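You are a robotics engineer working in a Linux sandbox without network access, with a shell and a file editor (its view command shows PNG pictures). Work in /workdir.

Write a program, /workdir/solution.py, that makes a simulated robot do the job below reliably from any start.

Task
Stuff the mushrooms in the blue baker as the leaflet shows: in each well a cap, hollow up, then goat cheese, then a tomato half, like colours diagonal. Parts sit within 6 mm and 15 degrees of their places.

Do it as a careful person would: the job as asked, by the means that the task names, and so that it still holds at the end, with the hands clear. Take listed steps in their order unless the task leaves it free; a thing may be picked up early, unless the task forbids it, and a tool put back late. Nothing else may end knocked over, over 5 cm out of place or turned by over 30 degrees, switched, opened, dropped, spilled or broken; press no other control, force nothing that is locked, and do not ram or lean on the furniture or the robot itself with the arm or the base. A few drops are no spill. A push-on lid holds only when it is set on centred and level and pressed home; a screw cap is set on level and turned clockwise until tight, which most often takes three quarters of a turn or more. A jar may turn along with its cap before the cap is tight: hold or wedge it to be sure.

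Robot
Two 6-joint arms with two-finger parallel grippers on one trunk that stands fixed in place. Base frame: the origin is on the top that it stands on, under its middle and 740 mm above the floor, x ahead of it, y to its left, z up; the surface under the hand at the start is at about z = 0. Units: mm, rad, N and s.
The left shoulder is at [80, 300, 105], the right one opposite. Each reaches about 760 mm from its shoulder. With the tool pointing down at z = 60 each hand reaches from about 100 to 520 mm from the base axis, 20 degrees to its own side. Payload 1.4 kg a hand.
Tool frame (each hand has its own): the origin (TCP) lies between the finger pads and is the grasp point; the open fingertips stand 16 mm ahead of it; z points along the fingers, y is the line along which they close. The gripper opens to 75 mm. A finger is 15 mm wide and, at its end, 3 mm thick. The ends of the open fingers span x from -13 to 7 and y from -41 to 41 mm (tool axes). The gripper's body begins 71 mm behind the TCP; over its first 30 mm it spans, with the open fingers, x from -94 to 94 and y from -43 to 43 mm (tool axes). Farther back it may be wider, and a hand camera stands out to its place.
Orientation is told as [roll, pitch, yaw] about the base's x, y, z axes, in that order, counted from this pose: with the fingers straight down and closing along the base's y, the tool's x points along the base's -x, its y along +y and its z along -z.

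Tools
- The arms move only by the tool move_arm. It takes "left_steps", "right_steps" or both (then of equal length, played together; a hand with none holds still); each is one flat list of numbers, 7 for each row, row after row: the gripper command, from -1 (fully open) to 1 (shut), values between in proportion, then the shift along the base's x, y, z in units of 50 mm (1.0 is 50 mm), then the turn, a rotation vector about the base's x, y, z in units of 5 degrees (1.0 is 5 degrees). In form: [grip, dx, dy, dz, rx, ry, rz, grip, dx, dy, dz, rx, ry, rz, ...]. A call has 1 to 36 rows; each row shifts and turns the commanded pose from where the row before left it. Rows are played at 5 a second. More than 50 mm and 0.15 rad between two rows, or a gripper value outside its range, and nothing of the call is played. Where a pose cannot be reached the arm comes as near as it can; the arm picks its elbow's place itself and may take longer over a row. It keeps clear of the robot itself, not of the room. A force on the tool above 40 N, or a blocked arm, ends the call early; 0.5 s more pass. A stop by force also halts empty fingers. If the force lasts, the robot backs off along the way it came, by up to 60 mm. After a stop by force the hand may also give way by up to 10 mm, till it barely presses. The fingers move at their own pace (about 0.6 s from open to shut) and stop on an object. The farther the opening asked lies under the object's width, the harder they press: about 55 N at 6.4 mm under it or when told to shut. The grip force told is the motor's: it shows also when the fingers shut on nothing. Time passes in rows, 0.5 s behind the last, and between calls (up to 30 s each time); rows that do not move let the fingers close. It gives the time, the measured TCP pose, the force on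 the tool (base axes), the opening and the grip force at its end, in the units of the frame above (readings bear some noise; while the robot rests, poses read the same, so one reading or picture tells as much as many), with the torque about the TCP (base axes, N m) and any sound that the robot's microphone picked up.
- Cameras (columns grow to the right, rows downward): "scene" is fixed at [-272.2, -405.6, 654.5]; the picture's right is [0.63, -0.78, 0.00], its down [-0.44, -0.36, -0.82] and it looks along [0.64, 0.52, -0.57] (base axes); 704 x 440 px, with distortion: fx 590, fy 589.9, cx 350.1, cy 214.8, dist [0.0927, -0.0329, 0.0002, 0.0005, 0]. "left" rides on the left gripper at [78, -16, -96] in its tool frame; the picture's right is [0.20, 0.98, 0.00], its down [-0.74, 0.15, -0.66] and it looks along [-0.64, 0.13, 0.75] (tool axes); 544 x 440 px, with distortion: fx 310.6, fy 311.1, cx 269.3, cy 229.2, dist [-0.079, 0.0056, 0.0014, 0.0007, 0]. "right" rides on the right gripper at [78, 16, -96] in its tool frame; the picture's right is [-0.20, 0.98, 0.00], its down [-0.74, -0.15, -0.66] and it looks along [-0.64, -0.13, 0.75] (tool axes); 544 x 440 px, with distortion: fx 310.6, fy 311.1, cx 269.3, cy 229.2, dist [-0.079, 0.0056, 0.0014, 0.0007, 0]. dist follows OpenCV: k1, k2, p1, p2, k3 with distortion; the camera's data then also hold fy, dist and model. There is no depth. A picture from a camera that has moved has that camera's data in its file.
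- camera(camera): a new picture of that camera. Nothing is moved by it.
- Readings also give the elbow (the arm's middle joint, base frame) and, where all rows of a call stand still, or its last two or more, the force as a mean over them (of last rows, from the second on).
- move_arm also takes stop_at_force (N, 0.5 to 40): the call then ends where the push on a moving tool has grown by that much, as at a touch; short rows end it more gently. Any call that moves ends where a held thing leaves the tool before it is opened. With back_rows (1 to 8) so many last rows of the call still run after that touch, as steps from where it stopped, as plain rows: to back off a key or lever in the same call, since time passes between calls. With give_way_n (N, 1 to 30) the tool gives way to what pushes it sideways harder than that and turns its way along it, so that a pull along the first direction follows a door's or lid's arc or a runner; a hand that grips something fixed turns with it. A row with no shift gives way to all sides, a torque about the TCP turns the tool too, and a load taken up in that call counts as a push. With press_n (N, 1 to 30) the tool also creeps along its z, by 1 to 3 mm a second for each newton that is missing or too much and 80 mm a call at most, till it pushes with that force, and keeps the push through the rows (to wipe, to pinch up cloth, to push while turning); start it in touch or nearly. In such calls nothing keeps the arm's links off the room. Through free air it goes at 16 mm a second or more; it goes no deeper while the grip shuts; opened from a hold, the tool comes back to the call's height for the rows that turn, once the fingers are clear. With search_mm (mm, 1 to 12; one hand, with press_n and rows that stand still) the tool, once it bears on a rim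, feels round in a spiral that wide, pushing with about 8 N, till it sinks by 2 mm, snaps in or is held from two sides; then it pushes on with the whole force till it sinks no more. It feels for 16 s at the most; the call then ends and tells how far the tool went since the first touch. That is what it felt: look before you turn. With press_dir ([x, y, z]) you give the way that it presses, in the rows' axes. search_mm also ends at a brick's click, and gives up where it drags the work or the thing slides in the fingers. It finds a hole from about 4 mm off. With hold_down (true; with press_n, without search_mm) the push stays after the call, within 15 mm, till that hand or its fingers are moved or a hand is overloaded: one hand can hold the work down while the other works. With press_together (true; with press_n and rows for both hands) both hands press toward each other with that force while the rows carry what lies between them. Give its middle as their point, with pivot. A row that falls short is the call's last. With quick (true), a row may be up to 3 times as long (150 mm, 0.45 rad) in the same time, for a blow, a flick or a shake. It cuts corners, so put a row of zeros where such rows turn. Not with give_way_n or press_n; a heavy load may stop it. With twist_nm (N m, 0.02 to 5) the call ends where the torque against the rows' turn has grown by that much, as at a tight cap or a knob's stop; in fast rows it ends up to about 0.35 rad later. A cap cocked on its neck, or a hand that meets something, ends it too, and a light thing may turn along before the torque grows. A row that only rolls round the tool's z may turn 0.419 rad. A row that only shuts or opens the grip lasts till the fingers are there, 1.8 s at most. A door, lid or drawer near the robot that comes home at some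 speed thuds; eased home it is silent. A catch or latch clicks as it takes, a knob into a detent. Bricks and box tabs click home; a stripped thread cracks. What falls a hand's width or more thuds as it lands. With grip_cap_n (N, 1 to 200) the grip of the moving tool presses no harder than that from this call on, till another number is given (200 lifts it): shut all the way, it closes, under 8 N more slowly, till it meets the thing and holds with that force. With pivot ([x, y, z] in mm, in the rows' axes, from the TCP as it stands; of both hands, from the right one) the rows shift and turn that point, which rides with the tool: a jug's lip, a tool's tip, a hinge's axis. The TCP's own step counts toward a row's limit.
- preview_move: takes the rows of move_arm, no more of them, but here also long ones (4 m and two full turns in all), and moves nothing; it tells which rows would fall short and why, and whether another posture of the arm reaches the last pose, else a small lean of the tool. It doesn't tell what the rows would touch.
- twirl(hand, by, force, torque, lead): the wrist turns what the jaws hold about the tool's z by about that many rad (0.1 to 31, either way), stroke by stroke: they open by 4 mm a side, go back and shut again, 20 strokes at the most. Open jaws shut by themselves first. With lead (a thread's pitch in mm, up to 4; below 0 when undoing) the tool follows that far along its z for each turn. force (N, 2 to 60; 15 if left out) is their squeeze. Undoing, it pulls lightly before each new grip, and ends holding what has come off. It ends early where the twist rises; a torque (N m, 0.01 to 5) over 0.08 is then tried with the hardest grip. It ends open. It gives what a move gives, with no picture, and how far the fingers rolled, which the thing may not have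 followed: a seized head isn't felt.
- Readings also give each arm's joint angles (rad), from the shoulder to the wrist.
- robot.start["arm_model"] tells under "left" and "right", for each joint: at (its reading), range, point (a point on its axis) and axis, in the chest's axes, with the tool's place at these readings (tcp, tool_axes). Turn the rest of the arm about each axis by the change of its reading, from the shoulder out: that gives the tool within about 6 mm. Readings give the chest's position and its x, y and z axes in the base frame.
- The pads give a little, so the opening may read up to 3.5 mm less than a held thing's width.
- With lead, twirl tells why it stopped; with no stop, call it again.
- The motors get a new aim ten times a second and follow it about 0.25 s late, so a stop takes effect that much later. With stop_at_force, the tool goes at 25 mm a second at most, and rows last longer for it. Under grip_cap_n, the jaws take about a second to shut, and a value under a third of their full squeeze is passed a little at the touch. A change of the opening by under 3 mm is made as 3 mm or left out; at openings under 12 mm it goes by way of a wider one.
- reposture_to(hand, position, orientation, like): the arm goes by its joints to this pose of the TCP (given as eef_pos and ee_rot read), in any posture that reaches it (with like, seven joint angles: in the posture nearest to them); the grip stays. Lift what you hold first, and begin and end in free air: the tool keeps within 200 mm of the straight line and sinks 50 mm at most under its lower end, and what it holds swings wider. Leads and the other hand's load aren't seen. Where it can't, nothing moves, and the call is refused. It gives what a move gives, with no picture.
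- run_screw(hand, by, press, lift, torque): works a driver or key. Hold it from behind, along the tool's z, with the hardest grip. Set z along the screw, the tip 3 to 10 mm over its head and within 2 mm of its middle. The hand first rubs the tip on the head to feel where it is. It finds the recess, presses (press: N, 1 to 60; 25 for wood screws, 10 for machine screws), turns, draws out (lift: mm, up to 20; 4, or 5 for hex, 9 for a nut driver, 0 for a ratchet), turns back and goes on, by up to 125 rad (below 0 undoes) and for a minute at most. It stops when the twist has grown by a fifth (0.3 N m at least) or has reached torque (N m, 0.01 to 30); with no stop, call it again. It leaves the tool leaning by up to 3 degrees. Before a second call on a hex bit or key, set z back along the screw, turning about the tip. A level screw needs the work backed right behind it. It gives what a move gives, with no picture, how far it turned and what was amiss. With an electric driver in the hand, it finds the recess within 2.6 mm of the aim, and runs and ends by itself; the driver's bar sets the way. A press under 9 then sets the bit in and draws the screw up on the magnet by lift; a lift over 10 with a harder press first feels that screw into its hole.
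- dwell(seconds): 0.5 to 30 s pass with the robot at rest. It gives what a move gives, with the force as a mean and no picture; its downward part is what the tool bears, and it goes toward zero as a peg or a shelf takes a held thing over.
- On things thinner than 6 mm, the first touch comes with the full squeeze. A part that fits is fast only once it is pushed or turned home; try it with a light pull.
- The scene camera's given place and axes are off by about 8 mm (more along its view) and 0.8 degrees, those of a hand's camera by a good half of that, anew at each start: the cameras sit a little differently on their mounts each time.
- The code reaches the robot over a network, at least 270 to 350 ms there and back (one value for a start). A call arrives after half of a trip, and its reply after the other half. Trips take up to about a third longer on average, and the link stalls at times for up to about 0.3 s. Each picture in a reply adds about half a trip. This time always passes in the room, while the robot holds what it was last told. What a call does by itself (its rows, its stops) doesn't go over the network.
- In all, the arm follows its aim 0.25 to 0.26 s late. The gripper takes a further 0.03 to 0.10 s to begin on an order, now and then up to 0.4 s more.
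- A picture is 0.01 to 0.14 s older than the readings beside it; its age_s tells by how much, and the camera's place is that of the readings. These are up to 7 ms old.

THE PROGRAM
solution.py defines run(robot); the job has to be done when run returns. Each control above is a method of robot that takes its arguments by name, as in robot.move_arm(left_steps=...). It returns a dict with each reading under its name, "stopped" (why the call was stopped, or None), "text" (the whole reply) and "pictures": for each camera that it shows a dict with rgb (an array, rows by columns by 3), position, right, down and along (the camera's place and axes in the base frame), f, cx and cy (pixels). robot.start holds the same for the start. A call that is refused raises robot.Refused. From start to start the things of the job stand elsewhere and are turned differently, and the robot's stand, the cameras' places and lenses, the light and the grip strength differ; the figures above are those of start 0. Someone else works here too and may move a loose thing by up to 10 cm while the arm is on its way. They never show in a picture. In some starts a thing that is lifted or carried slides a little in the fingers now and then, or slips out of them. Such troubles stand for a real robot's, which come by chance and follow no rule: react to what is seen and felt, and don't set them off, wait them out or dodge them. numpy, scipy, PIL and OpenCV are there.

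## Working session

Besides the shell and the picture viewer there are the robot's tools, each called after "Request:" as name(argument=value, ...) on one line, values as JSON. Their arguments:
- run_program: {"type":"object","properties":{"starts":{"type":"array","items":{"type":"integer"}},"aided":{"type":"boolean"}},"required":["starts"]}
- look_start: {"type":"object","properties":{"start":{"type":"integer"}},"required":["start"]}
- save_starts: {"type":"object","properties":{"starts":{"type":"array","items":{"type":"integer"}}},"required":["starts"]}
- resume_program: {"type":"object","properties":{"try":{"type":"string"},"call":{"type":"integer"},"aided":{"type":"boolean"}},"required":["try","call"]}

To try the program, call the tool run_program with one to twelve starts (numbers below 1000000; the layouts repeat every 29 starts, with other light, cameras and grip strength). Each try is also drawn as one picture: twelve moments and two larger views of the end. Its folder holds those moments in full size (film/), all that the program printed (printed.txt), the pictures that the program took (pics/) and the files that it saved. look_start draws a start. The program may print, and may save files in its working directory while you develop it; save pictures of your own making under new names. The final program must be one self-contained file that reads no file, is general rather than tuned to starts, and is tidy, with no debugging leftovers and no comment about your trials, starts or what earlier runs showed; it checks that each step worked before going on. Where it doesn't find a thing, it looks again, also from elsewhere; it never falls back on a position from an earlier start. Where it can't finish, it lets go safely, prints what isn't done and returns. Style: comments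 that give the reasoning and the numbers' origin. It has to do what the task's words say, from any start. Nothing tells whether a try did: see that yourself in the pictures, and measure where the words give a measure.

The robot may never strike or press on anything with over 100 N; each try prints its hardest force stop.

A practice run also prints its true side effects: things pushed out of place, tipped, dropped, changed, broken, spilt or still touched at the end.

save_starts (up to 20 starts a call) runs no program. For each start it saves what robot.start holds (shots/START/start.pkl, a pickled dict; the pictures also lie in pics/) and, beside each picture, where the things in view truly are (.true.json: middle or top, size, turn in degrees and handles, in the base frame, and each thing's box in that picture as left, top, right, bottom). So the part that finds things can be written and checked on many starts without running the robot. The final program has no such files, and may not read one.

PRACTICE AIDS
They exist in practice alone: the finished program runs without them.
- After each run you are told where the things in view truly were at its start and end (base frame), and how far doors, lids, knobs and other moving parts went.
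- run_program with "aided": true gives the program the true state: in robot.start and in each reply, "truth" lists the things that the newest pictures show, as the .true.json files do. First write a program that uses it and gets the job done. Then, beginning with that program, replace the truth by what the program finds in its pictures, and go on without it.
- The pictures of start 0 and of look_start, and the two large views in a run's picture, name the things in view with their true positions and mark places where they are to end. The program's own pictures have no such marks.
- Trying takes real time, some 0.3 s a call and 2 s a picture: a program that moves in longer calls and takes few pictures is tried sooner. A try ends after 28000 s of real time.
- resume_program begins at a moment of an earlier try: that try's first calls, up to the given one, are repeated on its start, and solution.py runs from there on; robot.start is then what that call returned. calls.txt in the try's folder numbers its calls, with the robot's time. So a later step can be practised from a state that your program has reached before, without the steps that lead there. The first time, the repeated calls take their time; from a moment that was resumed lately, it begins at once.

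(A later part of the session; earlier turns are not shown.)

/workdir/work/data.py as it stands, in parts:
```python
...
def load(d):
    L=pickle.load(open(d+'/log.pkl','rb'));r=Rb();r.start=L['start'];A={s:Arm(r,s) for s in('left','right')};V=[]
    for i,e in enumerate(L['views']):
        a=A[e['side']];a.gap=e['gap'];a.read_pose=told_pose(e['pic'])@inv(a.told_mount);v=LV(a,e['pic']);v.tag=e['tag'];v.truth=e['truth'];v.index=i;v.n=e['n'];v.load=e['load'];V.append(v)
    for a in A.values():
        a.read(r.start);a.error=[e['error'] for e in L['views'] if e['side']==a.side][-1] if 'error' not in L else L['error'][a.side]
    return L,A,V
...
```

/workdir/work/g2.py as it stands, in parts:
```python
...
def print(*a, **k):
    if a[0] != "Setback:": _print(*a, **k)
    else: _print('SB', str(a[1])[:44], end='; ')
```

```bash
cd /workdir; ls; ls src work | head -150; wc -l src/*.py solution.py
```

```text
pics
runs
shots
solution.py
src
src_ctx4
src_ctx5
src_ctx6
src_ctx7a
src_ctx8a
src_ctx9a
start0
work
src:
00_head.py
10_geometry.py
20_view.py
30_arm.py
40_baker.py
50_parts.py
55_find.py
60_room.py
62_table.py
70_job.py

work:
a1.py
a2.py
a3.py
a4.py
b1.py
b2.pkl
b2.py
base.py
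bfit.py
build.py
c1.py
c2.py
c3.py
cal.pkl
cam.py
d1.py
d2.py
d3.py
data.py
det.pkl
devlog.py
e1.pkl
e1.py
e2.py
e3.py
e_tmp.py
ed.py
f1.py
fake.py
final_v1.py
g1.py
g2.py
g3.py
g4.py
gr.pkl
gr.py
gr2.py
kin.py
leaf.png
lib.py
m0.png
m1.png
m1.py
m2.png
m2.py
m3.png
m3.py
m4.png
mont.py
mv.py
n.sh
obs
ok.py
old
p1.py
p10.py
p11.py
p2.py
p3.py
p4.py
p5.py
p6.py
p7.py
p8.py
p9.py
plan.py
r1.py
r2.py
r3.py
r4.py
r5.py
r6.py
reg.py
s.png
s1.png
s1.py
s2.pkl
s2.py
s3.py
s4.py
sheet.py
sl.py
t1.py
t10.py
t11.py
t12.py
t13.py
t14.py
t14b.py
t15.py
t16.py
t17.py
t2.py
t3.py
t4.py
t5.py
t6.py
t7.py
t8.py
t9.py
tab.py
tr.py
un.py
v1.py
v2.py
z1.pkl
z1.py
z2.py
z3.py
z4.py
z5.py
z6.py
z7.py
z7_0.pkl
z7_1.pkl
z8.py
z9.py
z9_0.pkl
z9_1.pkl
    22 src/00_head.py
    81 src/10_geometry.py
   138 src/20_view.py
   205 src/30_arm.py
   175 src/40_baker.py
   115 src/50_parts.py
   221 src/55_find.py
   126 src/60_room.py
   221 src/62_table.py
   573 src/70_job.py
  1873 solution.py
  3750 total
```

```bash
cd /workdir; cat src/55_find.py
```

```text
# ---------------------------------------------------------------- finding the parts

ROUND = circle(48)
# Log colours as purple against green, warm against cool and brightness, each in units of
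# what light and shade alone do to it. The first hardly changes, so it has the most say.
TELLING = np.float32([[1, -2, 1], [1, 0, -1], [1, 1, 1]]).T / np.float32([0.05, 0.15, 2.5])
PALE = np.float32([[1, 0, -1], [1, 1, 1]]).T / np.float32([0.2, 1])      # for the cheese
# What tells a real part from plugs, cables and meat: the share of its edge that fits within
# a pixel, and how well its inside stands out. A cap on wood has the least of both.
LEAST_FIT = {"cap": 0.66, "cheese": 0.78, "red": 0.78, "yellow": 0.78}
LEAST_CONTRAST = {"cap": 0.35, "cheese": 0.92, "red": 0.6, "yellow": 0.6}
SURE_FIT = 0.85     # no other pose is tried after this, and no less counts for a part on its side
# How far a part may be from where it is expected: mm sideways and in height, rad of tilt,
# and the share by which the fingers may have squashed it.
UNKNOWN, FROM_AFAR, CLOSE_BY = (12, 4, 0.25, 0), (5, 2, 0.2, 0), (3, 3, 0.15, 0)
AT_HAND, HELD, SEATED = (2.5, 3, 0.05, 0), (2, 2, 0.1, 0.05), (4, 1, 0.2, 0)


def band(image, lines):
    """An image's values on scan lines, averaged over five pixels along the edge."""
    along = unit(lines[:, -1:] - lines[:, :1])[..., ::-1] * [-1, 1]
    return np.mean([sample(image, lines + along * k) for k in (-2, -1, 0, 1, 2)], 0)


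def outmost(pixels):
    """For each direction in the picture, which of some pixels stands out the farthest."""
    return (pixels @ ROUND[:, :2].T).argmax(0)


def part_edges(view, part, reach, clear, above=0):
    """The edges found near a part's outline and top edge, and for each point if it is in sight.

    Only what is `above` so many mm of the part's height is used.
    """
    shape, camera = part.shape, view.camera
    found, in_sight = [], []

    def scan(points, pixels, normals, slope, least, weight):
        lines, steps = scan_lines(pixels, normals, reach)
        offset, strength = peaks(slope(band(view.soft, lines) + 8), steps)
        in_sight.append(sample(clear, lines).all(1))
        good = in_sight[-1] & (strength > least)
        pixels = pixels + normals * offset[:, None]
        found.append((points[good], pixels[good], weight * normals[good]))

    def leaving_own_colour(colours):
        # Logs would shift a blurred edge to its dark side, so only the direction comes from them.
        away = unit(np.log(colours[:, -3:].mean(1)) @ TELLING - own)
        changes = colours / colours.mean(1, keepdims=True) @ TELLING
        return rise(np.einsum("lsc,lc->ls", changes, away))

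    def any_change(colours):
        # A cheese is white, grey or brown, as the light falls on it.
        return norm(rise(colours / colours.mean(1, keepdims=True) @ PALE), axis=2)

    def brightening(colours):
        return rise(colours.sum(2) / colours.sum(2).mean(1, keepdims=True))

    pixels = view.project(carry(part.pose, shape.skin), camera)
    points, pixels = shape.skin[outmost(pixels)], pixels[outmost(pixels)]
    used = points[:, 2] >= above
    outline = points[used], pixels[used], ROUND[used, :2]
    if part.kind == "cheese":
        scan(*outline, any_change, least=0.1, weight=1)
    else:
        inner = (0.88 * pixels + 0.12 * pixels.mean(0))[None]       # just inside the outline
        shown = sample(clear, inner)[0] > 0
        own = np.median(sample(view.logs, inner)[0, shown | ~shown.any()], 0) @ TELLING
        scan(*outline, leaving_own_colour, least=0.3, weight=1)
    if shape.ring:
        # These edges are rounded, so the light shifts them, and they count for less.
        points = ROUND * shape.ring[0] + [0, 0, shape.ring[1]]
        placed, outward = carry(part.pose, points), ROUND @ part.pose[:3, :3].T
        ring = points, *view.across(placed, np.cross(part.pose[:3, 2], outward), camera)
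        near = (unit(camera[:3, 3] - placed) * outward).sum(1) > (0 if above else 0.1)
        if part.kind == "cap":      # its dark hollow gives way to its light rim
            scan(*ring, brightening, least=FAINTEST_EDGE, weight=0.4)
        elif near.any():            # where the cheese's side shows under its top
            scan(*(each[near] for each in ring), any_change, least=0.1, weight=0.5)
    return Edges(view, *map(np.concatenate, zip(*found))), np.concatenate(in_sight)


def fit_part(view, guess, spread, reaches, clear, above=0):
    """Fit a part's edges. Gives the part, the share in sight and the share of that which agrees."""
    sideways, height, tilt, squash = spread
    if not guess.shape.ring and not guess.on_its_side:
        tilt /= 2       # an upright dome's outline tells little of its tilt
    # Light and blur make a part look larger or smaller by about 0.2 mm all round.
    spread = [sideways, sideways, height, tilt, tilt, 0.2 / guess.shape.radius, squash + 1e-4]
    camera, axes, x = view.camera, view.tool[:3, :3], np.zeros(7)

    def as_seen(x):
        part, stretch = guess.moved(x[:5]), np.eye(4)
        stretch[:3, :3] = axes * (1 + x[5] - np.array([0, x[6], 0])) @ axes.T
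        return part.within(shift(part.middle) @ stretch @ shift(-part.middle))

    for reach in reaches:
        edges, in_sight = part_edges(view, as_seen(x), reach, clear, above)
        x = refine(lambda x: edges.misfit(as_seen(x).pose, camera), x, spread, blur_at(reach), 3)
    # Close by, a part's own unevenness shows: 0.6 mm are allowed for it.
    part = guess.moved(x[:5])
    allowed = max(1, 0.6 * view.focal[0] / norm(part.middle - camera[:3, 3]))
    agree = (abs(edges.misfit(as_seen(x).pose, camera)) < allowed).sum()
    return part, in_sight.mean(), agree / max(in_sight.sum(), 1)


def refit_part(view, guess, spread, above=0, hiding=()):
    """A part that is expected within 15 mm of a guess, or None.

    Since it is known what to expect, less of it has to show and to fit than of a new one.
    """
    clear, best = view.clear(hiding), (LEAST_FIT[guess.kind] - 0.15, None)
    # From straight above, a tilt is hard to tell, so a level part is tried as well.
    rounds = [[guess.level(), guess] if lean(guess.pose) > LEVEL else [guess]]
    rounds += [[guess.moved([*offset, 0, 0])] for offset in circle(6) * 5]
    for starts in rounds:
        for start in starts:
            part, shown, agree = fit_part(view, start, spread, (10, 7, 5, 3, 2), clear, above)
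            if shown > 0.4 and agree > best[0] + 0.03 and norm(part.middle - guess.middle) < 15:
                best = (agree, part)
        if best[0] > LEAST_FIT[guess.kind]:
            break
    return best[1]


def tints(view, kind):
    """Pictures in one of which a kind of part stands out from its ground by about 1 or more.

    Each is scaled by about half of what the part differs from the wood.
    """
    r, g, b = np.moveaxis(view.logs, -1, 0)
    purple = r - 2 * g + b
    if kind == "cheese":
        return np.dstack([np.minimum(r, b) / 0.25])
    if kind == "cap":
        # It is more purple than the wood by 0.13 and warmer than the slate by 0.35.
        meat = purple > 0.45
        return np.dstack([purple / 0.07, (r - b) / 0.3]) - np.float32(10) * meat[..., None]
    return np.dstack([purple / (0.4 if kind == "red" else -0.4)])


def spot_parts(view, kind, tint):
    """Rough places of such parts: where the tint drops off all round a circle of their size."""
    step, shape, eye = 2.0, SHAPES[kind], view.eye
    ground = 4      # between the table, the slate and the board
    level = ground + (shape.height if kind == "cheese" else shape.height / 2)
    reach = 1.5 * (eye[2] - level)      # beyond it the view is too flat
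    xs, ys = (np.arange(max(low, middle - reach), min(high, middle + reach), step)
              for middle, low, high in zip(eye, (-40, -380), (680, 700)))
    tint, seen = view.from_above(tint, xs, ys, level)
    tint[~seen] = np.nan
    tint = np.atleast_3d(cv2.GaussianBlur(tint, (3, 3), 0.8))

    def ahead(image, mm):
        return np.roll(image, -(mm / step).round().astype(int), (0, 1))

    drops = []
    for way in circle(16)[:, :2]:
        drop = np.nan_to_num(np.clip(ahead(tint, -3 * way) - ahead(tint, 3 * way), -1, 1)).max(2)
        # A slanting view or a tilt makes an oval of the circle.
        drops.append(np.max([ahead(drop, (shape.radius + k) * way) for k in (-4, 0, 4)], 0))
    score = cv2.GaussianBlur(np.mean(drops, 0), (0, 0), 1.5)
    # A straight edge reaches half of the full score at most.
    best = (score == cv2.dilate(score, disc(shape.radius / step))) & (score > 0.62)
    return [Part(kind, shift([xs[i], ys[j], ground])) for i, j in np.argwhere(best)]


def stands_out(view, part, tint, clear):
    """From 0 to 1, how far a part's whole inside has more of the tint than what is round it."""
    shape = part.shape
    radius, height = shape.ring if part.kind == "cheese" else (shape.radius, shape.grip)
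    rim = view.project(carry(part.pose, ROUND * radius + [0, 0, height]))
    if part.on_its_side:        # that ring is seen edge on, so its outline serves
        pixels = view.project(part.hull)
        rim = pixels[outmost(pixels)]
    # Four rings inside it and one round it.
    rings = rim.mean(0) + np.array([0.2, 0.4, 0.6, 0.8, 1.35])[:, None, None] * (rim - rim.mean(0))
    values, seen = np.atleast_3d(sample(cv2.blur(tint, (3, 3)), rings)), sample(clear, rings) > 0
    if not (seen[:-1].any() and seen[-1].any()):
        return 0
    drops = np.percentile(values[:-1][seen[:-1]], 40, axis=0) - values[-1][seen[-1]]
    return np.clip(drops.max(1), 0, 1).mean()


def fit_new_part(view, rough, locate, clear):
    """Like fit_part, for a part of which it isn't known how it lies."""
    # Most parts lie level. One that doesn't fit so may lean on the edge of a board, by about
    # 25 degrees any way round, or lie on its side after a fall; a cap is too flat for that.
    tilts = [(0, 0), *circle(5)[:, :2] * 0.45]
    if rough.kind != "cap":
        tilts += list(circle(12)[:, :2] * 1.7)
    best = (rough, 0, 0)
    for tilt in tilts:
        guess = locate(rough.moved([0, 0, 0, *tilt]), view.eye)
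        if guess is not None:
            part, shown, agree = fit_part(view, guess, UNKNOWN, (8, 5, 3, 2), clear)
            if agree > max(best[2] + 0.05, SURE_FIT if part.on_its_side else 0):
                best = (part, shown, agree)
        if not 0.1 < best[2] < SURE_FIT:        # nothing at all is there, or it is found
            break
    return best


def find_parts(view, locate):
    """The parts in a view, each with a mark for how well it shows: near and steep is best.

    `locate` gives a first sighting its distance, or drops it.
    """
    found, clear = [], view.clear()
    for kind in SHAPES:
        tint, least = tints(view, kind), LEAST_CONTRAST[kind]
        for spot in spot_parts(view, kind, tint):
            rough = locate(spot, view.eye)
            if rough is None or stands_out(view, rough, tint, clear) < 0.9 * least:
                continue
            part, shown, agree = fit_new_part(view, rough, locate, clear)
            fits = shown > 0.7 and agree > LEAST_FIT[kind]
            if fits and stands_out(view, part, tint, clear) > least:
                sight = view.eye - part.middle
                found.append((part, shown * agree * unit(sight)[2] / norm(sight)))
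    return found
```

```bash
cd /workdir/work; cat z9.py; cat > z10.py <<'E'
import pickle,numpy as np
R=pickle.load(open('z9_0.pkl','rb'))+pickle.load(open('z9_1.pkl','rb'))
print(len(R)); print(R[0])
R=[r for r in R if r['ag']>0.66]
T=[r for r in R if r['miss']<8]; F=[r for r in R if r['miss']>=15]
print(len(T),len(F))
for v in range(6):
    t=np.array([r['so'][v] for r in T]); f=np.array([r['so'][v] for r in F])
    tr=np.array([r['rough'][v] for r in T]); fr=np.array([r['rough'][v] for r in F])
    print(v, 'true pct',np.percentile(t,[0,1,2,5,10,50]).round(2),'false pct',np.percentile(f,[50,75,90,95,100]).round(2))
    for th in (0.2,0.25,0.3,0.35,0.4,0.45,0.5):
        print('   th',th,'true lost',((t<th)|(tr<.9*th)).sum(),'false in',((f>=th)&(fr>=.9*th)).sum())
E
python3 z10.py
```

```text
import io,contextlib
from un import *
def so(view,part,tint,clear,fr,pc):
    rim=view.project(carry(part.pose,ROUND*CAP.radius+[0,0,CAP.grip]))
    rings=rim.mean(0)+np.array([*fr,1.35])[:,None,None]*(rim-rim.mean(0))
    values,seen=np.atleast_3d(sample(cv2.blur(tint,(3,3)),rings)),sample(clear,rings)>0
    if not(seen[:-1].any() and seen[-1].any()): return 0
    drops=np.percentile(values[:-1][seen[:-1]],pc,axis=0)-values[-1][seen[-1]]
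    return np.clip(drops.max(1),0,1).mean()
VAR=[((.2,.4,.6,.8),40),((.6,.7,.8,.9),40),((.75,.8,.85,.9),40),((.45,.6,.75,.9),40),((.45,.6,.75,.9),50),((.8,.9),30)]
out=[]
runs=sorted(glob.glob('../runs/02[2349]*/log.pkl')+glob.glob('../runs/031*/log.pkl'))[int(sys.argv[1])::2]
for d in runs:
    d=d[:-8];L,A,V=load(d);S=[v for v in V if v.tag=='survey'][-21:]
    with contextlib.redirect_stdout(io.StringIO()): L['baker']=recal(A,S)[0]
    if '031_start108' in d: G=np.eye(4)
    else: G=gauge(L)
    T=Table();T.baker=L['baker'];T.survey(S)
    caps=[carry(G,np.array([t['centre']],float))[0] for t in L['start']['truth'] if kind_of(t)=='cap']
    for v in S+[v for v in V if v.tag=='examine'][:8]:
        tint=tints(v,'cap');clear=v.clear();now=[c for k,c,t in truths(v,G) if k=='cap'] if v.truth else []
        for s in spot_parts(v,'cap',tint):
            rough=T.as_loose(s,v.eye)
            if rough is None: continue
            p,sh,ag=fit_new_part(v,rough,T.as_loose,clear)
            if sh<=.7 or ag<.55: continue
            miss=min([norm(c-p.middle) for c in now+(caps if v.tag=='survey' else [])]+[999])
            out.append(dict(run=d[8:],i=v.index,tag=v.tag,miss=miss,ag=ag,rough=[so(v,rough,tint,clear,*x) for x in VAR],so=[so(v,p,tint,clear,*x) for x in VAR],pose=p.pose,inb=apart(p.pose,T.baker)<80))
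pickle.dump(out,open(f'z9_{sys.argv[1]}.pkl','wb'))
1059
{'run': '022_start46', 'i': 0, 'tag': 'survey', 'miss': np.float64(0.8373840684866691), 'ag': np.float64(0.9479166666666666), 'rough': [np.float32(0.6878841), np.float32(0.76868033), np.float32(0.92720354), np.float32(0.7494217), np.float32(0.81916827), np.float32(0.93980265)], 'so': [np.float32(0.68714064), np.float32(0.7782188), np.float32(0.9202763), np.float32(0.7144848), np.float32(0.76790035), np.float32(0.9187891)], 'pose': array([[ 9.99491917e-01, -7.65966218e-04,  3.18640976e-02,
         3.28156992e+02],
       [-7.65966218e-04,  9.98845259e-01,  4.80370977e-02,
         4.80935722e+02],
       [-3.18640976e-02, -4.80370977e-02,  9.98337176e-01,
         1.15198484e+01],
       [ 0.00000000e+00,  0.00000000e+00,  0.00000000e+00,
         1.00000000e+00]]), 'inb': np.False_}
917 10
0 true pct [0.1  0.25 0.29 0.42 0.53 0.86] false pct [0.18 0.42 0.47 0.51 0.56]
   th 0.2 true lost 4 false in 5
   th 0.25 true lost 11 false in 4
   th 0.3 true lost 21 false in 3
   th 0.35 true lost 28 false in 3
   th 0.4 true lost 42 false in 2
   th 0.45 true lost 55 false in 1
   th 0.5 true lost 77 false in 1
1 true pct [0.17 0.36 0.42 0.53 0.63 0.93] false pct [0.18 0.39 0.45 0.49 0.52]
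   th 0.2 true lost 1 false in 3
   th 0.25 true lost 2 false in 2
   th 0.3 true lost 6 false in 1
   th 0.35 true lost 8 false in 1
   th 0.4 true lost 16 false in 1
   th 0.45 true lost 26 false in 1
   th 0.5 true lost 37 false in 1
2 true pct [0.32 0.51 0.54 0.65 0.73 0.97] false pct [0.19 0.38 0.42 0.45 0.49]
   th 0.2 true lost 0 false in 2
   th 0.25 true lost 0 false in 2
   th 0.3 true lost 0 false in 2
   th 0.35 true lost 2 false in 1
   th 0.4 true lost 3 false in 1
   th 0.45 true lost 4 false in 1
   th 0.5 true lost 8 false in 0
3 true pct [0.12 0.29 0.36 0.46 0.57 0.89] false pct [0.18 0.41 0.47 0.5  0.53]
   th 0.2 true lost 1 false in 4
   th 0.25 true lost 8 false in 3
   th 0.3 true lost 11 false in 2
   th 0.35 true lost 18 false in 1
   th 0.4 true lost 27 false in 1
   th 0.45 true lost 42 false in 1
   th 0.5 true lost 58 false in 1
4 true pct [0.27 0.36 0.43 0.56 0.67 0.93] false pct [0.2  0.43 0.49 0.53 0.56]
   th 0.2 true lost 0 false in 5
   th 0.25 true lost 0 false in 4
   th 0.3 true lost 3 false in 4
   th 0.35 true lost 8 false in 2
   th 0.4 true lost 14 false in 1
   th 0.45 true lost 20 false in 1
   th 0.5 true lost 30 false in 1
5 true pct [0.09 0.41 0.46 0.56 0.68 0.96] false pct [0.18 0.34 0.36 0.38 0.39]
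   th 0.2 true lost 1 false in 2
   th 0.25 true lost 2 false in 2
   th 0.3 true lost 2 false in 2
   th 0.35 true lost 2 false in 1
   th 0.4 true lost 5 false in 0
   th 0.45 true lost 16 false in 0
   th 0.5 true lost 23 false in 0
```

```bash
cd /workdir; cat src/70_job.py
```

```text
# ---------------------------------------------------------------- the job

def survey_posture(swivel, near, side):
    """A posture with the camera about 380 mm up, looking steeply down to one side of the arm."""
    return np.array([np.radians(swivel), *((-0.3, 2.0, 1.45) if near else (0.2, 1.46, 1.39)),
                     -0.5 * side, 1.15 * side])


# Together these views cover all of the table that the hands reach.
SURVEY = {"left": [survey_posture(*each) for each in (
              (0, False, -1), (5, True, -1), (-10, True, -1), (-35, True, -1),
              (-50, False, 1), (-30, False, 1), (-15, False, 1), (10, True, 1))],
          "right": [survey_posture(*each) for each in (
              (-5, True, -1), (10, False, -1), (50, False, -1), (40, False, 1), (15, False, 1))]}
# For a second look: points over the same area, close enough for their views to overlap.
SEARCH_POINTS = np.array([[x, y, 10.0] for x in (110, 280, 450) for y in range(-260, 650, 150)])
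# Drawn in and turned outward, an arm is out of the other's way.
PARKED = {"left": np.array([0.3, -0.15, 1.85, 1.35, 0, 0]),
          "right": np.array([-0.3, -0.15, 1.85, 1.35, 0, 0])}

YAWS = turn(2, np.radians(np.arange(0, 360, 7.5)))
ATTITUDES = np.array([yaw @ turn(1, pitch) @ turn(0, roll) @ TOOL_DOWN for yaw in YAWS[::2]
                      for pitch in np.radians([-30, -15, 0, 15, 30])
                      for roll in np.radians([-25, 0, 25])])        # of a hand that only looks
# How the tool may lean on a part (pitch and roll). With a roll the pads meet it off square,
# which friction still holds; that is kept for parts that are hemmed in.
SQUARE_HOLDS = np.radians([(pitch, 0) for pitch in np.arange(-60, 61, 7.5)])
ALL_HOLDS = np.radians([(pitch, roll) for pitch in range(-72, 73, 4)
                        for roll in range(-20, 21, 10)])
# A part on its side is taken round its waist (pitch and spin) or, if hemmed in, by its ends.
SIDE_HOLDS = np.radians([(way * pitch, 90 * (pitch == 90)) for way in (-1, 1)
                         for pitch in range(42, 91, 6)])
# How a part may lean as it is let go on the way. Short of TIPPED it drops level, which
# rights it; one held by its ends stays on its side, but then lies in the open.
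TIPPINGS = np.radians([0, -13, 13, -26, 26, -37, 37, -46, 46, -90, 90])

HOVER = 50.0        # the hand looks at a part from this far back along its fingers
# The mm between each pad and a part. Under a grip limit the jaws close in steps of 3 mm, and
# the one that meets the part is made in full: from 14.2 mm too wide it presses 0.8 mm in.
PICK_PLAY, RELEASE_PLAY = 7.1, 4.0
DETOUR = 8.0        # putting a part down on the way costs a little more than the least margin
# The task allows 6 mm and 15 degrees; the rest is left for what the pictures are off.
ALLOWED_MISS, ALLOWED_LEAN = 4.2, 10.0
BAKER_SPREAD = [4, 4, 3, 0.02, 0.02, 0.02]      # how far a view may have it off, in mm and rad
MOST_SETBACKS, MOST_IN_A_ROW = 60, 14           # five for each part; then it is given up


class Job:
    """The steps of the job. Each checks its result and raises a Setback if that is amiss."""

    def __init__(self, robot):
        self.robot, self.arms = robot, [Arm(robot, "left"), Arm(robot, "right")]
        self.table = Table()
        self.setbacks = 0
        self.in_a_row = self.detours = 0    # tries, and stops on the way, since the last success
        self.tried = []                     # the arms that went for a part since then
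        self.unchecked = False              # whether the baker is due to be looked over
        self.chance = np.random.default_rng(0)

    # ---- getting about

    def other(self, arm):
        return self.arms[arm is self.arms[0]]

    def nearer_arm(self, point):
        return self.arms[int(point[1] < 0)]

    def space(self, arm):
        other = self.other(arm)
        return Space(arm, other, other.joints, self.table.heights())

    def whim(self, count):
        """Chance costs that grow with each setback, so that the next try is made another way."""
        return self.chance.random(count) * min(self.in_a_row, 4)

    def go_to_best(self, arm, poses, cost, then=None):
        """Go to the cheapest of some poses to which there is a free way, and tell which it is.

        Where each has a pose to go to `then`, the robot has to allow that one too.
        """
        space = self.space(arm)
        for best in np.argsort(cost)[:min(25, np.isfinite(cost).sum())]:
            path = space.route(poses[best])
            if path is None:
                continue
            if then is None or arm.is_allowed([*path[2::3], arm.joints_for(then[best])]):
                arm.follow(path, 30.0 if arm.load else 45.0)        # a row may be 50 mm at most
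                return best
        raise Setback("there is no free way")

    def take_posture(self, arm, joints):
        self.go_to_best(arm, [arm.true_pose(joints)], [0])

    def park(self, arm):
        if abs(arm.joints - PARKED[arm.side]).max() > 0.1:
            self.take_posture(arm, PARKED[arm.side])

    def look_at(self, arm, target, distances, slant=0, penalty=lambda joints: 0):
        """Take the camera to where it has a point in plain sight, some degrees off the plumb."""
        self.park(self.other(arm))
        if arm.load is None:
            arm.opening = FULL_OPENING
        mount = arm.mount()
        aim = unit(mount[:3, :3] @ [0, -0.33, 1])       # the picture's free part, over the fingers
        poses = np.concatenate([shift(target) @ ATTITUDES @ shift(-mount[:3, 3] - aim * distance)
                                for distance in distances])
        joints = arm.joints_for(poses)
        off = np.degrees(np.arccos(-(poses[:, :3, :3] @ aim)[:, 2])) - slant
        cost = self.space(arm).cost(poses, arm.width, arm.load, floor=CRUISE + 15)
        cost += (off / (25 - slant / 2)) ** 2 + 0.3 * abs(joints - arm.joints).max(1)
        cost += penalty(joints) + self.whim(len(poses))
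        if arm.load is not None:        # it stays level, so that it lands so if it slips
            cost += (lean(poses @ arm.load.pose) / 12) ** 2
        self.go_to_best(arm, poses, cost)
        return arm.look()

    # ---- getting to know the table

    def sweep(self, arm):
        """The survey views of one arm; after a setback they are taken from a little elsewhere."""
        self.park(self.other(arm))
        views = []
        for joints in SURVEY[arm.side]:
            self.take_posture(arm, joints + [self.whim(1)[0] * -0.05 * arm.sign, 0, 0, 0, 0, 0])
            views.append(arm.look())
        return views

    def sightings(self, arm, views):
        """The baker in these views and in four more, taken with the wrist held otherwise."""
        found = list(filter(None, map(find_baker, views)))
        if found and arm is self.arms[0]:
            self.table.baker = max(found, key=lambda each: len(each[1].points))[0]
        if self.table.baker is None:
            raise Setback("the baker isn't to be seen")
        seen = [edges.view.joints for _, edges in found]

        def sameness(joints):
            """A posture within about half a rad of an earlier one tells little that is new."""
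            width = [0.5, 0.5, 0.5, 0.5, 0.5, 1.2]
            return sum(3 * np.exp(-(((joints - old) / width) ** 2).sum(1)) for old in seen)

        for _ in range(4):
            view = self.look_at(arm, self.table.baker[:3, 3], (210, 260, 330, 420), 0, sameness)
            seen.append(view.joints)
            found += filter(None, [find_baker(view)])
        return found

    def get_bearings(self):
        """Find the baker, the arms' errors, the lie of the table and the parts on it."""
        views, fingers, sightings = [], [], []
        for arm in self.arms:
            own = self.sweep(arm)
            fingers.append(find_fingers(own))
            sightings += self.sightings(arm, own)
            views += own
        self.table.baker, misfits = calibrate(fingers, sightings)
        # The joints' play makes about a pixel; much more means that the baker was moved.
        if np.percentile(misfits, 85) > 2.5:
            raise Setback("the views of the baker don't agree")
        self.table.survey(views + [edges.view for _, edges in sightings if edges.view not in views])
        self.take_in(views)
        return True

    def take_in(self, views):
        """Note the loose parts that these views show, and give them."""
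        found = [each for view in views for each in find_parts(view, self.table.as_loose)]
        return self.table.note(part for part, _ in sorted(found, key=lambda each: -each[1]))

    def search(self, kinds):
        """Look over the whole table for a missing part, nearest places first."""
        start = self.arms[0].pose[:3, 3]
        for point in sorted(SEARCH_POINTS, key=lambda point: norm(point - start)):
            try:
                view = self.look_at(self.nearer_arm(point), point, (300, 360, 430))
            except Setback:     # out of reach, or behind the wall
                continue
            if any(part.kind in kinds for part in self.take_in([view])):
                return
        raise Setback("no " + " or ".join(NAMES[kind] for kind in sorted(kinds)) + " is to be seen")

    def baker_in(self, view):
        """The baker's pose as this view has it, which is what counts for a hand close by."""
        table, load = self.table, view.arm.load
        hiding = [part.hull for part in table.loose + ([load.within(view.tool)] if load else [])]
        found = fit_baker(view, table.baker, BAKER_SPREAD, hiding, table.filling)
        if found is None:
            self.find_baker_anew(view.arm)
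            raise Setback("the baker wasn't seen where it stood")
        if apart(found[0], table.baker) > 7:        # more than the arms are ever off
            table.baker = laid_flat(found[0])
        return found[0]

    def find_baker_anew(self, arm):
        """Look from high enough to have the baker in sight if it was moved by 10 cm."""
        table = self.table
        self.withdraw(arm)
        view = self.look_at(arm, table.baker[:3, 3], (330, 400))
        hiding = [arm.load.within(view.tool).hull] if arm.load else []
        found = find_baker(view, hiding, table.filling, table.baker)
        if found is not None:
            table.baker = laid_flat(found[0])
        self.take_in([view])

    # ---- choosing how to take a part and put it down

    def awkwardness(self, arm, part, tools):
        """The cost of each of some tool poses at a part, the ways there and away included."""
        other, opening = self.other(arm), part.shape.opening(PICK_PLAY)
        space = Space(arm, other, PARKED[other.side], self.table.heights(without=part))
        # A part that seems up to 5 mm under or over its ground shows what the arm is off there.
        sunk = self.table.support(part.lowest[None])[0] - part.lowest[2]
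        poses = shift([0, 0, 1.5 + (min(sunk, 5) if sunk > -5.5 else 0)]) @ tools.reshape(-1, 4, 4)
        # What the camera is off in depth matters the less, the more steeply it looks.
        cost = (lean(poses) / 25) ** 2 + (arm.slant(poses, part.middle) / 30) ** 2
        cost += space.cost(poses, opening)
        for away in (poses @ shift([0, 0, -HOVER]), shift([0, 0, 25]) @ poses):
            cost += 0.3 * space.cost(away, opening)
        return cost.reshape(tools.shape[:-2])

    def open_wells(self, part):
        """The wells that can take this part now."""
        table = self.table
        others = [each for each in table.loose if each is not part]
        return [well for well in table.next_wells
                if table.place_of(well).kind == part.kind and table.is_sound(well)
                and not any(table.covers(each, well) for each in others)]

    def goals(self, part):
        """Where a part can go next, each with its well (None for a stop on the way)."""
        table = self.table
        wells = [(table.place_of(well).within(table.baker), well) for well in self.open_wells(part)]
        return wells + [(spot, None) for spot in table.free_spots(part.kind)]

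    def put_downs(self, arm, holds, goal, well, yaws):
        """For each tool pose on a part, the tool poses that put it on a goal, and their costs."""
        tilts = TIPPINGS if well is None else np.zeros(1)
        tipped = turn(1, tilts)
        tipped[:, 2, 3] = -carry(tipped, goal.shape.hull)[..., 2].min(1)
        # The part is round, so the pads may be taken to close along its y or, where
        # they have it by its ends, the tool's x to lie that way.
        across = np.where(abs(holds[:, 2:3, 1]) < 0.7, holds[:, :2, 1], holds[:, :2, 0])
        holds = turn(2, np.arctan2(*across.T)) @ holds
        tools = goal.pose @ yaws @ (tipped @ holds[:, None])[:, :, None]
        cost = self.awkwardness(arm, goal, tools) + (tilts[:, None] / 0.2) ** 2
        if well is None:
            cost += DETOUR * (1 + self.detours)
        else:       # a flatter view loses sight of the baker behind the stacks
            cost[arm.slant(tools, goal.middle) > 50] = np.inf
        return tools.reshape(len(holds), -1, 4, 4), cost.reshape(len(holds), -1)

    def grasps(self, arm, part, holds, costs):
        """Tool poses for taking a part with these holds from any side, and their costs."""
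        tools = part.pose @ YAWS @ holds[:, None]
        cost = self.awkwardness(arm, part, tools) + costs[:, None]
        return tools.reshape(-1, 4, 4), cost.ravel()

    def plan(self, part, angles):
        """The better arm for a part, the holds, and what each costs till it is down; or None."""
        hold = part.shape.hold
        if part.on_its_side:
            hold, angles = part.shape.side_hold, SIDE_HOLDS
        holds = np.array([hold(*each) for each in angles])
        leaning, best = ((angles / [0.5, 0.2]) ** 2).sum(1), (np.inf, None)
        for arm in self.arms:
            taking = self.grasps(arm, part, holds, leaning)[1].reshape(len(holds), -1).min(1)
            if np.isfinite(taking.min()):
                onward = np.min([self.put_downs(arm, holds, *goal, YAWS[::4])[1].min(1)
                                 for goal in self.goals(part)] + [taking + np.inf], 0)
                # After three tries in vain, even a detour by the other hand is the better way.
                cost = (taking + onward).min() + 3 * self.tried.count(arm) + self.whim(1)[0]
                if cost < best[0]:
                    best = (cost, (arm, holds, leaning + onward))
        return best[1]

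    def choose(self):
        """The next part to take, and the plan for it."""
        table, wells = self.table, self.table.next_wells
        kinds = {table.place_of(well).kind for well in wells}
        if not any(part.kind in kinds for part in table.loose):
            self.search(kinds)

        def in_the_way(part):
            return any(table.covers(part, well) for well in wells)

        # What is in the way of a well goes first, which makes room there; then the nearest.
        wanted = [part for part in table.loose if part.kind in kinds or in_the_way(part)]
        wanted.sort(key=lambda part: (not in_the_way(part), part.doubts,
                                      apart(part.pose, table.baker)))
        for angles in (SQUARE_HOLDS, ALL_HOLDS):
            for part in wanted:
                plan = self.plan(part, angles)
                if plan is not None:
                    return part, *plan
        # They may not lie quite as it seemed.
        for part in wanted:
            self.examine(self.nearer_arm(part.middle), part)
        raise Setback("no hand can get at the parts")

    # ---- looking at a part

    def see_again(self, view, part, spread):
        """A loose part as this view has it. One that is missed twice is taken to be gone."""
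        table = self.table
        seen = refit_part(view, table.rested(part), spread)
        if seen is None:
            part.doubts += 1
            table.loose = [each for each in table.loose if each.doubts < 2]
            raise Setback(f"the {part} wasn't seen where it lay")
        table.loose = [each for each in table.loose if each is not part]
        return table.note([seen.level() if lean(seen.pose) < LEVEL else seen])[0]

    def examine(self, arm, part):
        """Look at a part from above. Gives it as seen, or None if it sits right in a well."""
        table = self.table
        view = self.look_at(arm, part.middle, (200, 250, 320), slant=22)    # so that a tilt shows
        for well in table.next_wells:
            place = table.place_of(well).within(table.baker)
            if part.kind == place.kind and part.overlaps(place) and not part.on_its_side:
                if self.accept(view, self.baker_in(view), well):
                    return None
        found = [each for each in self.take_in([view])
                 if each.kind == part.kind and each.overlaps(part)]
        return self.see_again(view, found[0] if found else part, FROM_AFAR)

    def accept(self, view, baker, well, leeway=1.0):
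        """If the next part sits right in a well, count it as placed."""
        table = self.table
        place, stack = table.place_of(well), table.stacks[well]

        def seated(guess, hiding=()):
            """A part near a guess, both in the baker's axes."""
            seen = refit_part(view, guess.within(baker), SEATED, guess.shape.surround, hiding)
            # Its edges alone might be those of the layer under it, so its colour has to show too,
            # though half of it may stand against a glare on the baker.
            tint, least = tints(view, guess.kind), min(0.8 * LEAST_CONTRAST[guess.kind], 0.5)
            if seen is not None and stands_out(view, seen, tint, view.clear(hiding)) > least:
                return seen.within(inv(baker))
            return None

        part = seated(place)
        if part is None or lean(part.pose) > ALLOWED_LEAN * leeway:
            return False
        if stack:       # the cap still shows all round, and may have been nudged
            cap = seated(stack[0], [each.within(baker).hull for each in stack[1:] + [part]])
            stack[0] = stack[0].under(cap or stack[0])
        part = place.under(part)
        miss = max(apart(part.pose, each.pose) for each in [place] + stack[-1:])
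        if miss > ALLOWED_MISS * leeway or not table.is_sound(well):
            return False
        table.loose = [each for each in table.loose
                       if not (each.kind == part.kind and each.overlaps(part.within(baker)))]
        stack.append(part)
        return True

    # ---- taking a part and putting it down

    def withdraw(self, arm):
        """Lift the fingers out of whatever they are among, then back them away."""
        if arm.pose[2, 3] < 90:     # a full stack, and the fingertips' reach past the TCP
            arm.slide(shift([0, 0, 15]) @ arm.pose, stride=5.0)
            arm.slide(arm.pose @ shift([0, 0, 15 - HOVER]), stride=10.0)

    def pick(self, part, arm, holds, costs):
        """Take a part up, unless it turns out to sit right in its well already."""
        self.tried.append(arm)
        part = self.examine(arm, part)
        if part is None:
            return
        # The opening comes out exact only with the grip's limit lifted.
        arm.set_opening(part.shape.opening(PICK_PLAY), grip_cap_n=200)
        # A second choice is made from close by, where the part's tilt shows best.
        for stay in (0.3, 4.0):
            tools, cost = self.grasps(arm, part, holds, costs)
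            hovers = tools @ shift([0, 0, -HOVER])
            cost += stay * abs(arm.joints_for(hovers) - arm.joints).max(1)
            cost += self.whim(len(cost)) * (stay < 1)
            grasp = tools[self.go_to_best(arm, hovers, cost, tools)]
            before, part = part, self.see_again(arm.look(), part, CLOSE_BY)
            grasp = shift(part.middle - before.middle) @ grasp
            if lean(inv(before.pose) @ part.pose) < 5:
                break
        # The last look is taken with the part between the open fingers.
        arm.slide(grasp @ shift([0, 0, -12]), stride=10.0)
        arm.slide(grasp @ shift([0, 0, -1.5]), stride=4.0)
        before, part = part, self.see_again(arm.look(), part, AT_HAND)
        grasp = shift(part.middle - before.middle) @ grasp
        if norm(arm.settle(grasp)) > 5:
            raise Setback(f"the fingers don't get round the {part}")
        # So gentle a grip stalls if the fingertips drag on the ground; they are then raised a bit.
        for _ in range(3):
            arm.shut(part.shape.force)
            if arm.gap < 2 * part.shape.radius + 1.5:
                break
            arm.slide(shift([0, 0, 2]) @ arm.pose)
        held = part.within(inv(arm.pose))
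        arm.load = held.within(shift([0, -held.middle[1], 0]))      # the fingers centre it
        self.table.loose.remove(part)
        self.check_grip(arm)
        self.withdraw(arm)
        self.check_grip(arm)

    def check_grip(self, arm):
        """Pads and part both give, by up to 7 mm together; empty fingers shut all the way."""
        if not -12 < arm.gap - np.ptp(arm.load.hull[:, 1]) < 4:
            raise Setback(f"the {arm.load} isn't in the fingers")

    def look_at_load(self, arm):
        """A view from the carrying hand, which also tells how the part sits in it by now."""
        self.check_grip(arm)
        view = arm.look()
        seen = refit_part(view, arm.load.within(view.tool), HELD)
        if seen is not None:
            arm.load = seen.within(inv(view.tool))
        return view

    def aim(self, view, goal, well):
        """Where the carried part's foot is to go, as this view has it."""
        if well is None:
            return goal.foot
        place, stack = self.table.place_of(well).foot, self.table.stacks[well]
        if stack:       # it has to be near its proper place, and also sit well on what is under it
            place[:2] = (place[:2] + stack[-1].foot[:2]) / 2
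        return carry(self.baker_in(view), place[None])[0]

    def carry_over(self, arm):
        """Take the load over a well or, if this hand can't as it holds it, over a free spot."""
        self.park(self.other(arm))
        for stay in (0.3, 4.0, 4.0):
            goals, hovers, costs = [], [], []
            for goal, well in self.goals(arm.load):
                tools, cost = self.put_downs(arm, inv(arm.load.pose)[None], goal, well, YAWS[::2])
                goals += [(goal, well)] * cost.size
                hovers += list(shift([0, 0, max(25, CRUISE - goal.foot[2])]) @ tools[0])
                costs += list(cost[0])
            if not goals:
                raise Setback(f"there is no room for the {arm.load}")
            change = abs(arm.joints_for(np.array(hovers)) - arm.joints).max(1)
            best = self.go_to_best(arm, hovers, costs + stay * change + self.whim(len(costs)))
            before, view = arm.load, self.look_at_load(arm)
            if lean(inv(before.pose) @ arm.load.pose) < 6:      # else it has turned in the fingers
                break
        return view, *goals[best]

    def deliver(self, arm):
        """Put the carried part down and, if that is in a well, check how it sits."""
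        view, goal, well = self.carry_over(arm)
        place = self.aim(view, goal, well)

        def over(height):
            """The tool's pose with the part this far over its place; the fingertips stay clear."""
            foot = arm.load.within(arm.pose).foot
            tips = carry(arm.pose, FINGERTIPS * [1, arm.gap / 2, 1])[:, 2].min()
            needed = (0 if well is None else goal.shape.surround) + 2.5 - (tips - foot[2])
            return shift(place + [0, 0, height + max(needed, 0)] - foot) @ arm.pose

        # It is centred first above the rim that it sinks into, then just over its seat. The
        # joints' play swallows a part of each small step, so each is checked in a picture.
        high = goal.shape.surround + 6
        arm.slide(over(high + 3), stride=8.0)
        arm.settle(over(high))
        place = self.aim(self.look_at_load(arm), goal, well)
        arm.settle(over(high))
        arm.slide(over(5), stride=8.0)
        for _ in range(3):
            arm.settle(over(2.5))
            place = self.aim(self.look_at_load(arm), goal, well)
            if well is None or apart(over(0), arm.pose) < 1.2:
                break
        arm.slide(over(0), stride=2.0)
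        part = self.release(arm)
        self.in_a_row += 1
        if well is None:
            self.detours += 1
        elif self.examine(arm, part) is None:
            self.in_a_row, self.detours, self.tried = 0, 0, []
        else:
            raise Setback(f"the {part} sits askew")

    def release(self, arm):
        """Let the load go and back away. Gives the part as it should lie then."""
        part, arm.load = arm.load.within(arm.pose), None
        if not part.on_its_side:
            part = Part(part.kind, shift(part.foot))
        self.table.let_go += self.table.note([part])
        arm.set_opening(part.shape.opening(RELEASE_PLAY))
        self.withdraw(arm)
        return part

    # ---- the whole job

    def inspect(self):
        """Look over the top of each stack; what is amiss counts as loose again."""
        table, arm = self.table, self.arms[0]
        view = self.look_at(arm, table.baker[:3, 3], (260, 320))
        baker = self.baker_in(view)
        self.take_in([view])
        for well, stack in enumerate(table.stacks):
            if stack and not any(map(stack[-1].within(baker).overlaps, table.loose)):
                table.loose.append(stack.pop().within(baker))
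                # It has passed once, from closer by, so only a clear change counts.
                self.accept(view, baker, well, leeway=1.25)
        self.unchecked = False

    def recover(self, setback):
        """Find out whether the hands still hold what they did, and get them clear."""
        print("Setback:", setback)
        self.setbacks, self.in_a_row, self.unchecked = self.setbacks + 1, self.in_a_row + 1, True
        for arm in self.arms:
            if arm.load is not None:
                arm.read(self.robot.dwell(seconds=1))       # for fingers that lost it to close
                try:
                    self.check_grip(arm)
                except Setback:
                    # It lies somewhere below, and is looked for there.
                    below = arm.load.within(arm.pose).foot
                    below[2] = self.table.heights()[cells(below)]
                    self.table.let_go.append(Part(arm.load.kind, shift(below)))
                    self.table.loose.append(self.table.let_go[-1])
                    arm.set_opening(arm.load.shape.opening(PICK_PLAY))
                    arm.load = None
            self.withdraw(arm)

    def persist(self, step):
        """Repeat a step until it says that it is done; False if the setbacks get too many."""
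        trouble = None
        while self.setbacks < MOST_SETBACKS and self.in_a_row < MOST_IN_A_ROW:
            try:
                if trouble is not None:
                    trouble, setback = None, trouble
                    self.recover(setback)
                if step():
                    return True
            # A picture in which a fit finds nothing to hold on to is a setback like any other.
            except (Setback, self.robot.Refused, ValueError, IndexError, cv2.error) as setback:
                trouble = setback
        return False

    def work(self):
        """One step of the job. True once all wells are full and have been checked."""
        carrying, layer = [arm for arm in self.arms if arm.load], self.table.layer
        if carrying:
            self.deliver(carrying[0])
            self.unchecked |= not all(map(self.table.is_sound, range(len(WELLS))))
        elif self.unchecked:
            self.inspect()
        elif layer < LAYERS:
            self.pick(*self.choose())
        else:
            return True
        self.unchecked |= self.table.layer > layer
        return False

    def stand_back(self):
        """Empty the hands and draw them in. A part that can go nowhere else is set down below."""
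        for arm in self.arms:
            if arm.load is not None and self.setbacks < 3:
                self.deliver(arm)
            if arm.load is not None:
                foot = arm.load.within(arm.pose).foot
                drop = foot[2] - self.table.heights()[cells(foot)] - 2
                arm.slide(shift([0, 0, -drop]) @ arm.pose, stride=5.0)
                self.release(arm)
            arm.opening = FULL_OPENING
            self.park(arm)
        return True


def run(robot):
    job = Job(robot)
    done = job.persist(job.get_bearings) and job.persist(job.work)
    job.setbacks = job.in_a_row = 0
    job.persist(job.stand_back)
    print("All four mushrooms are stuffed." if done else f"Not done: {job.table.lacking()}.")
```

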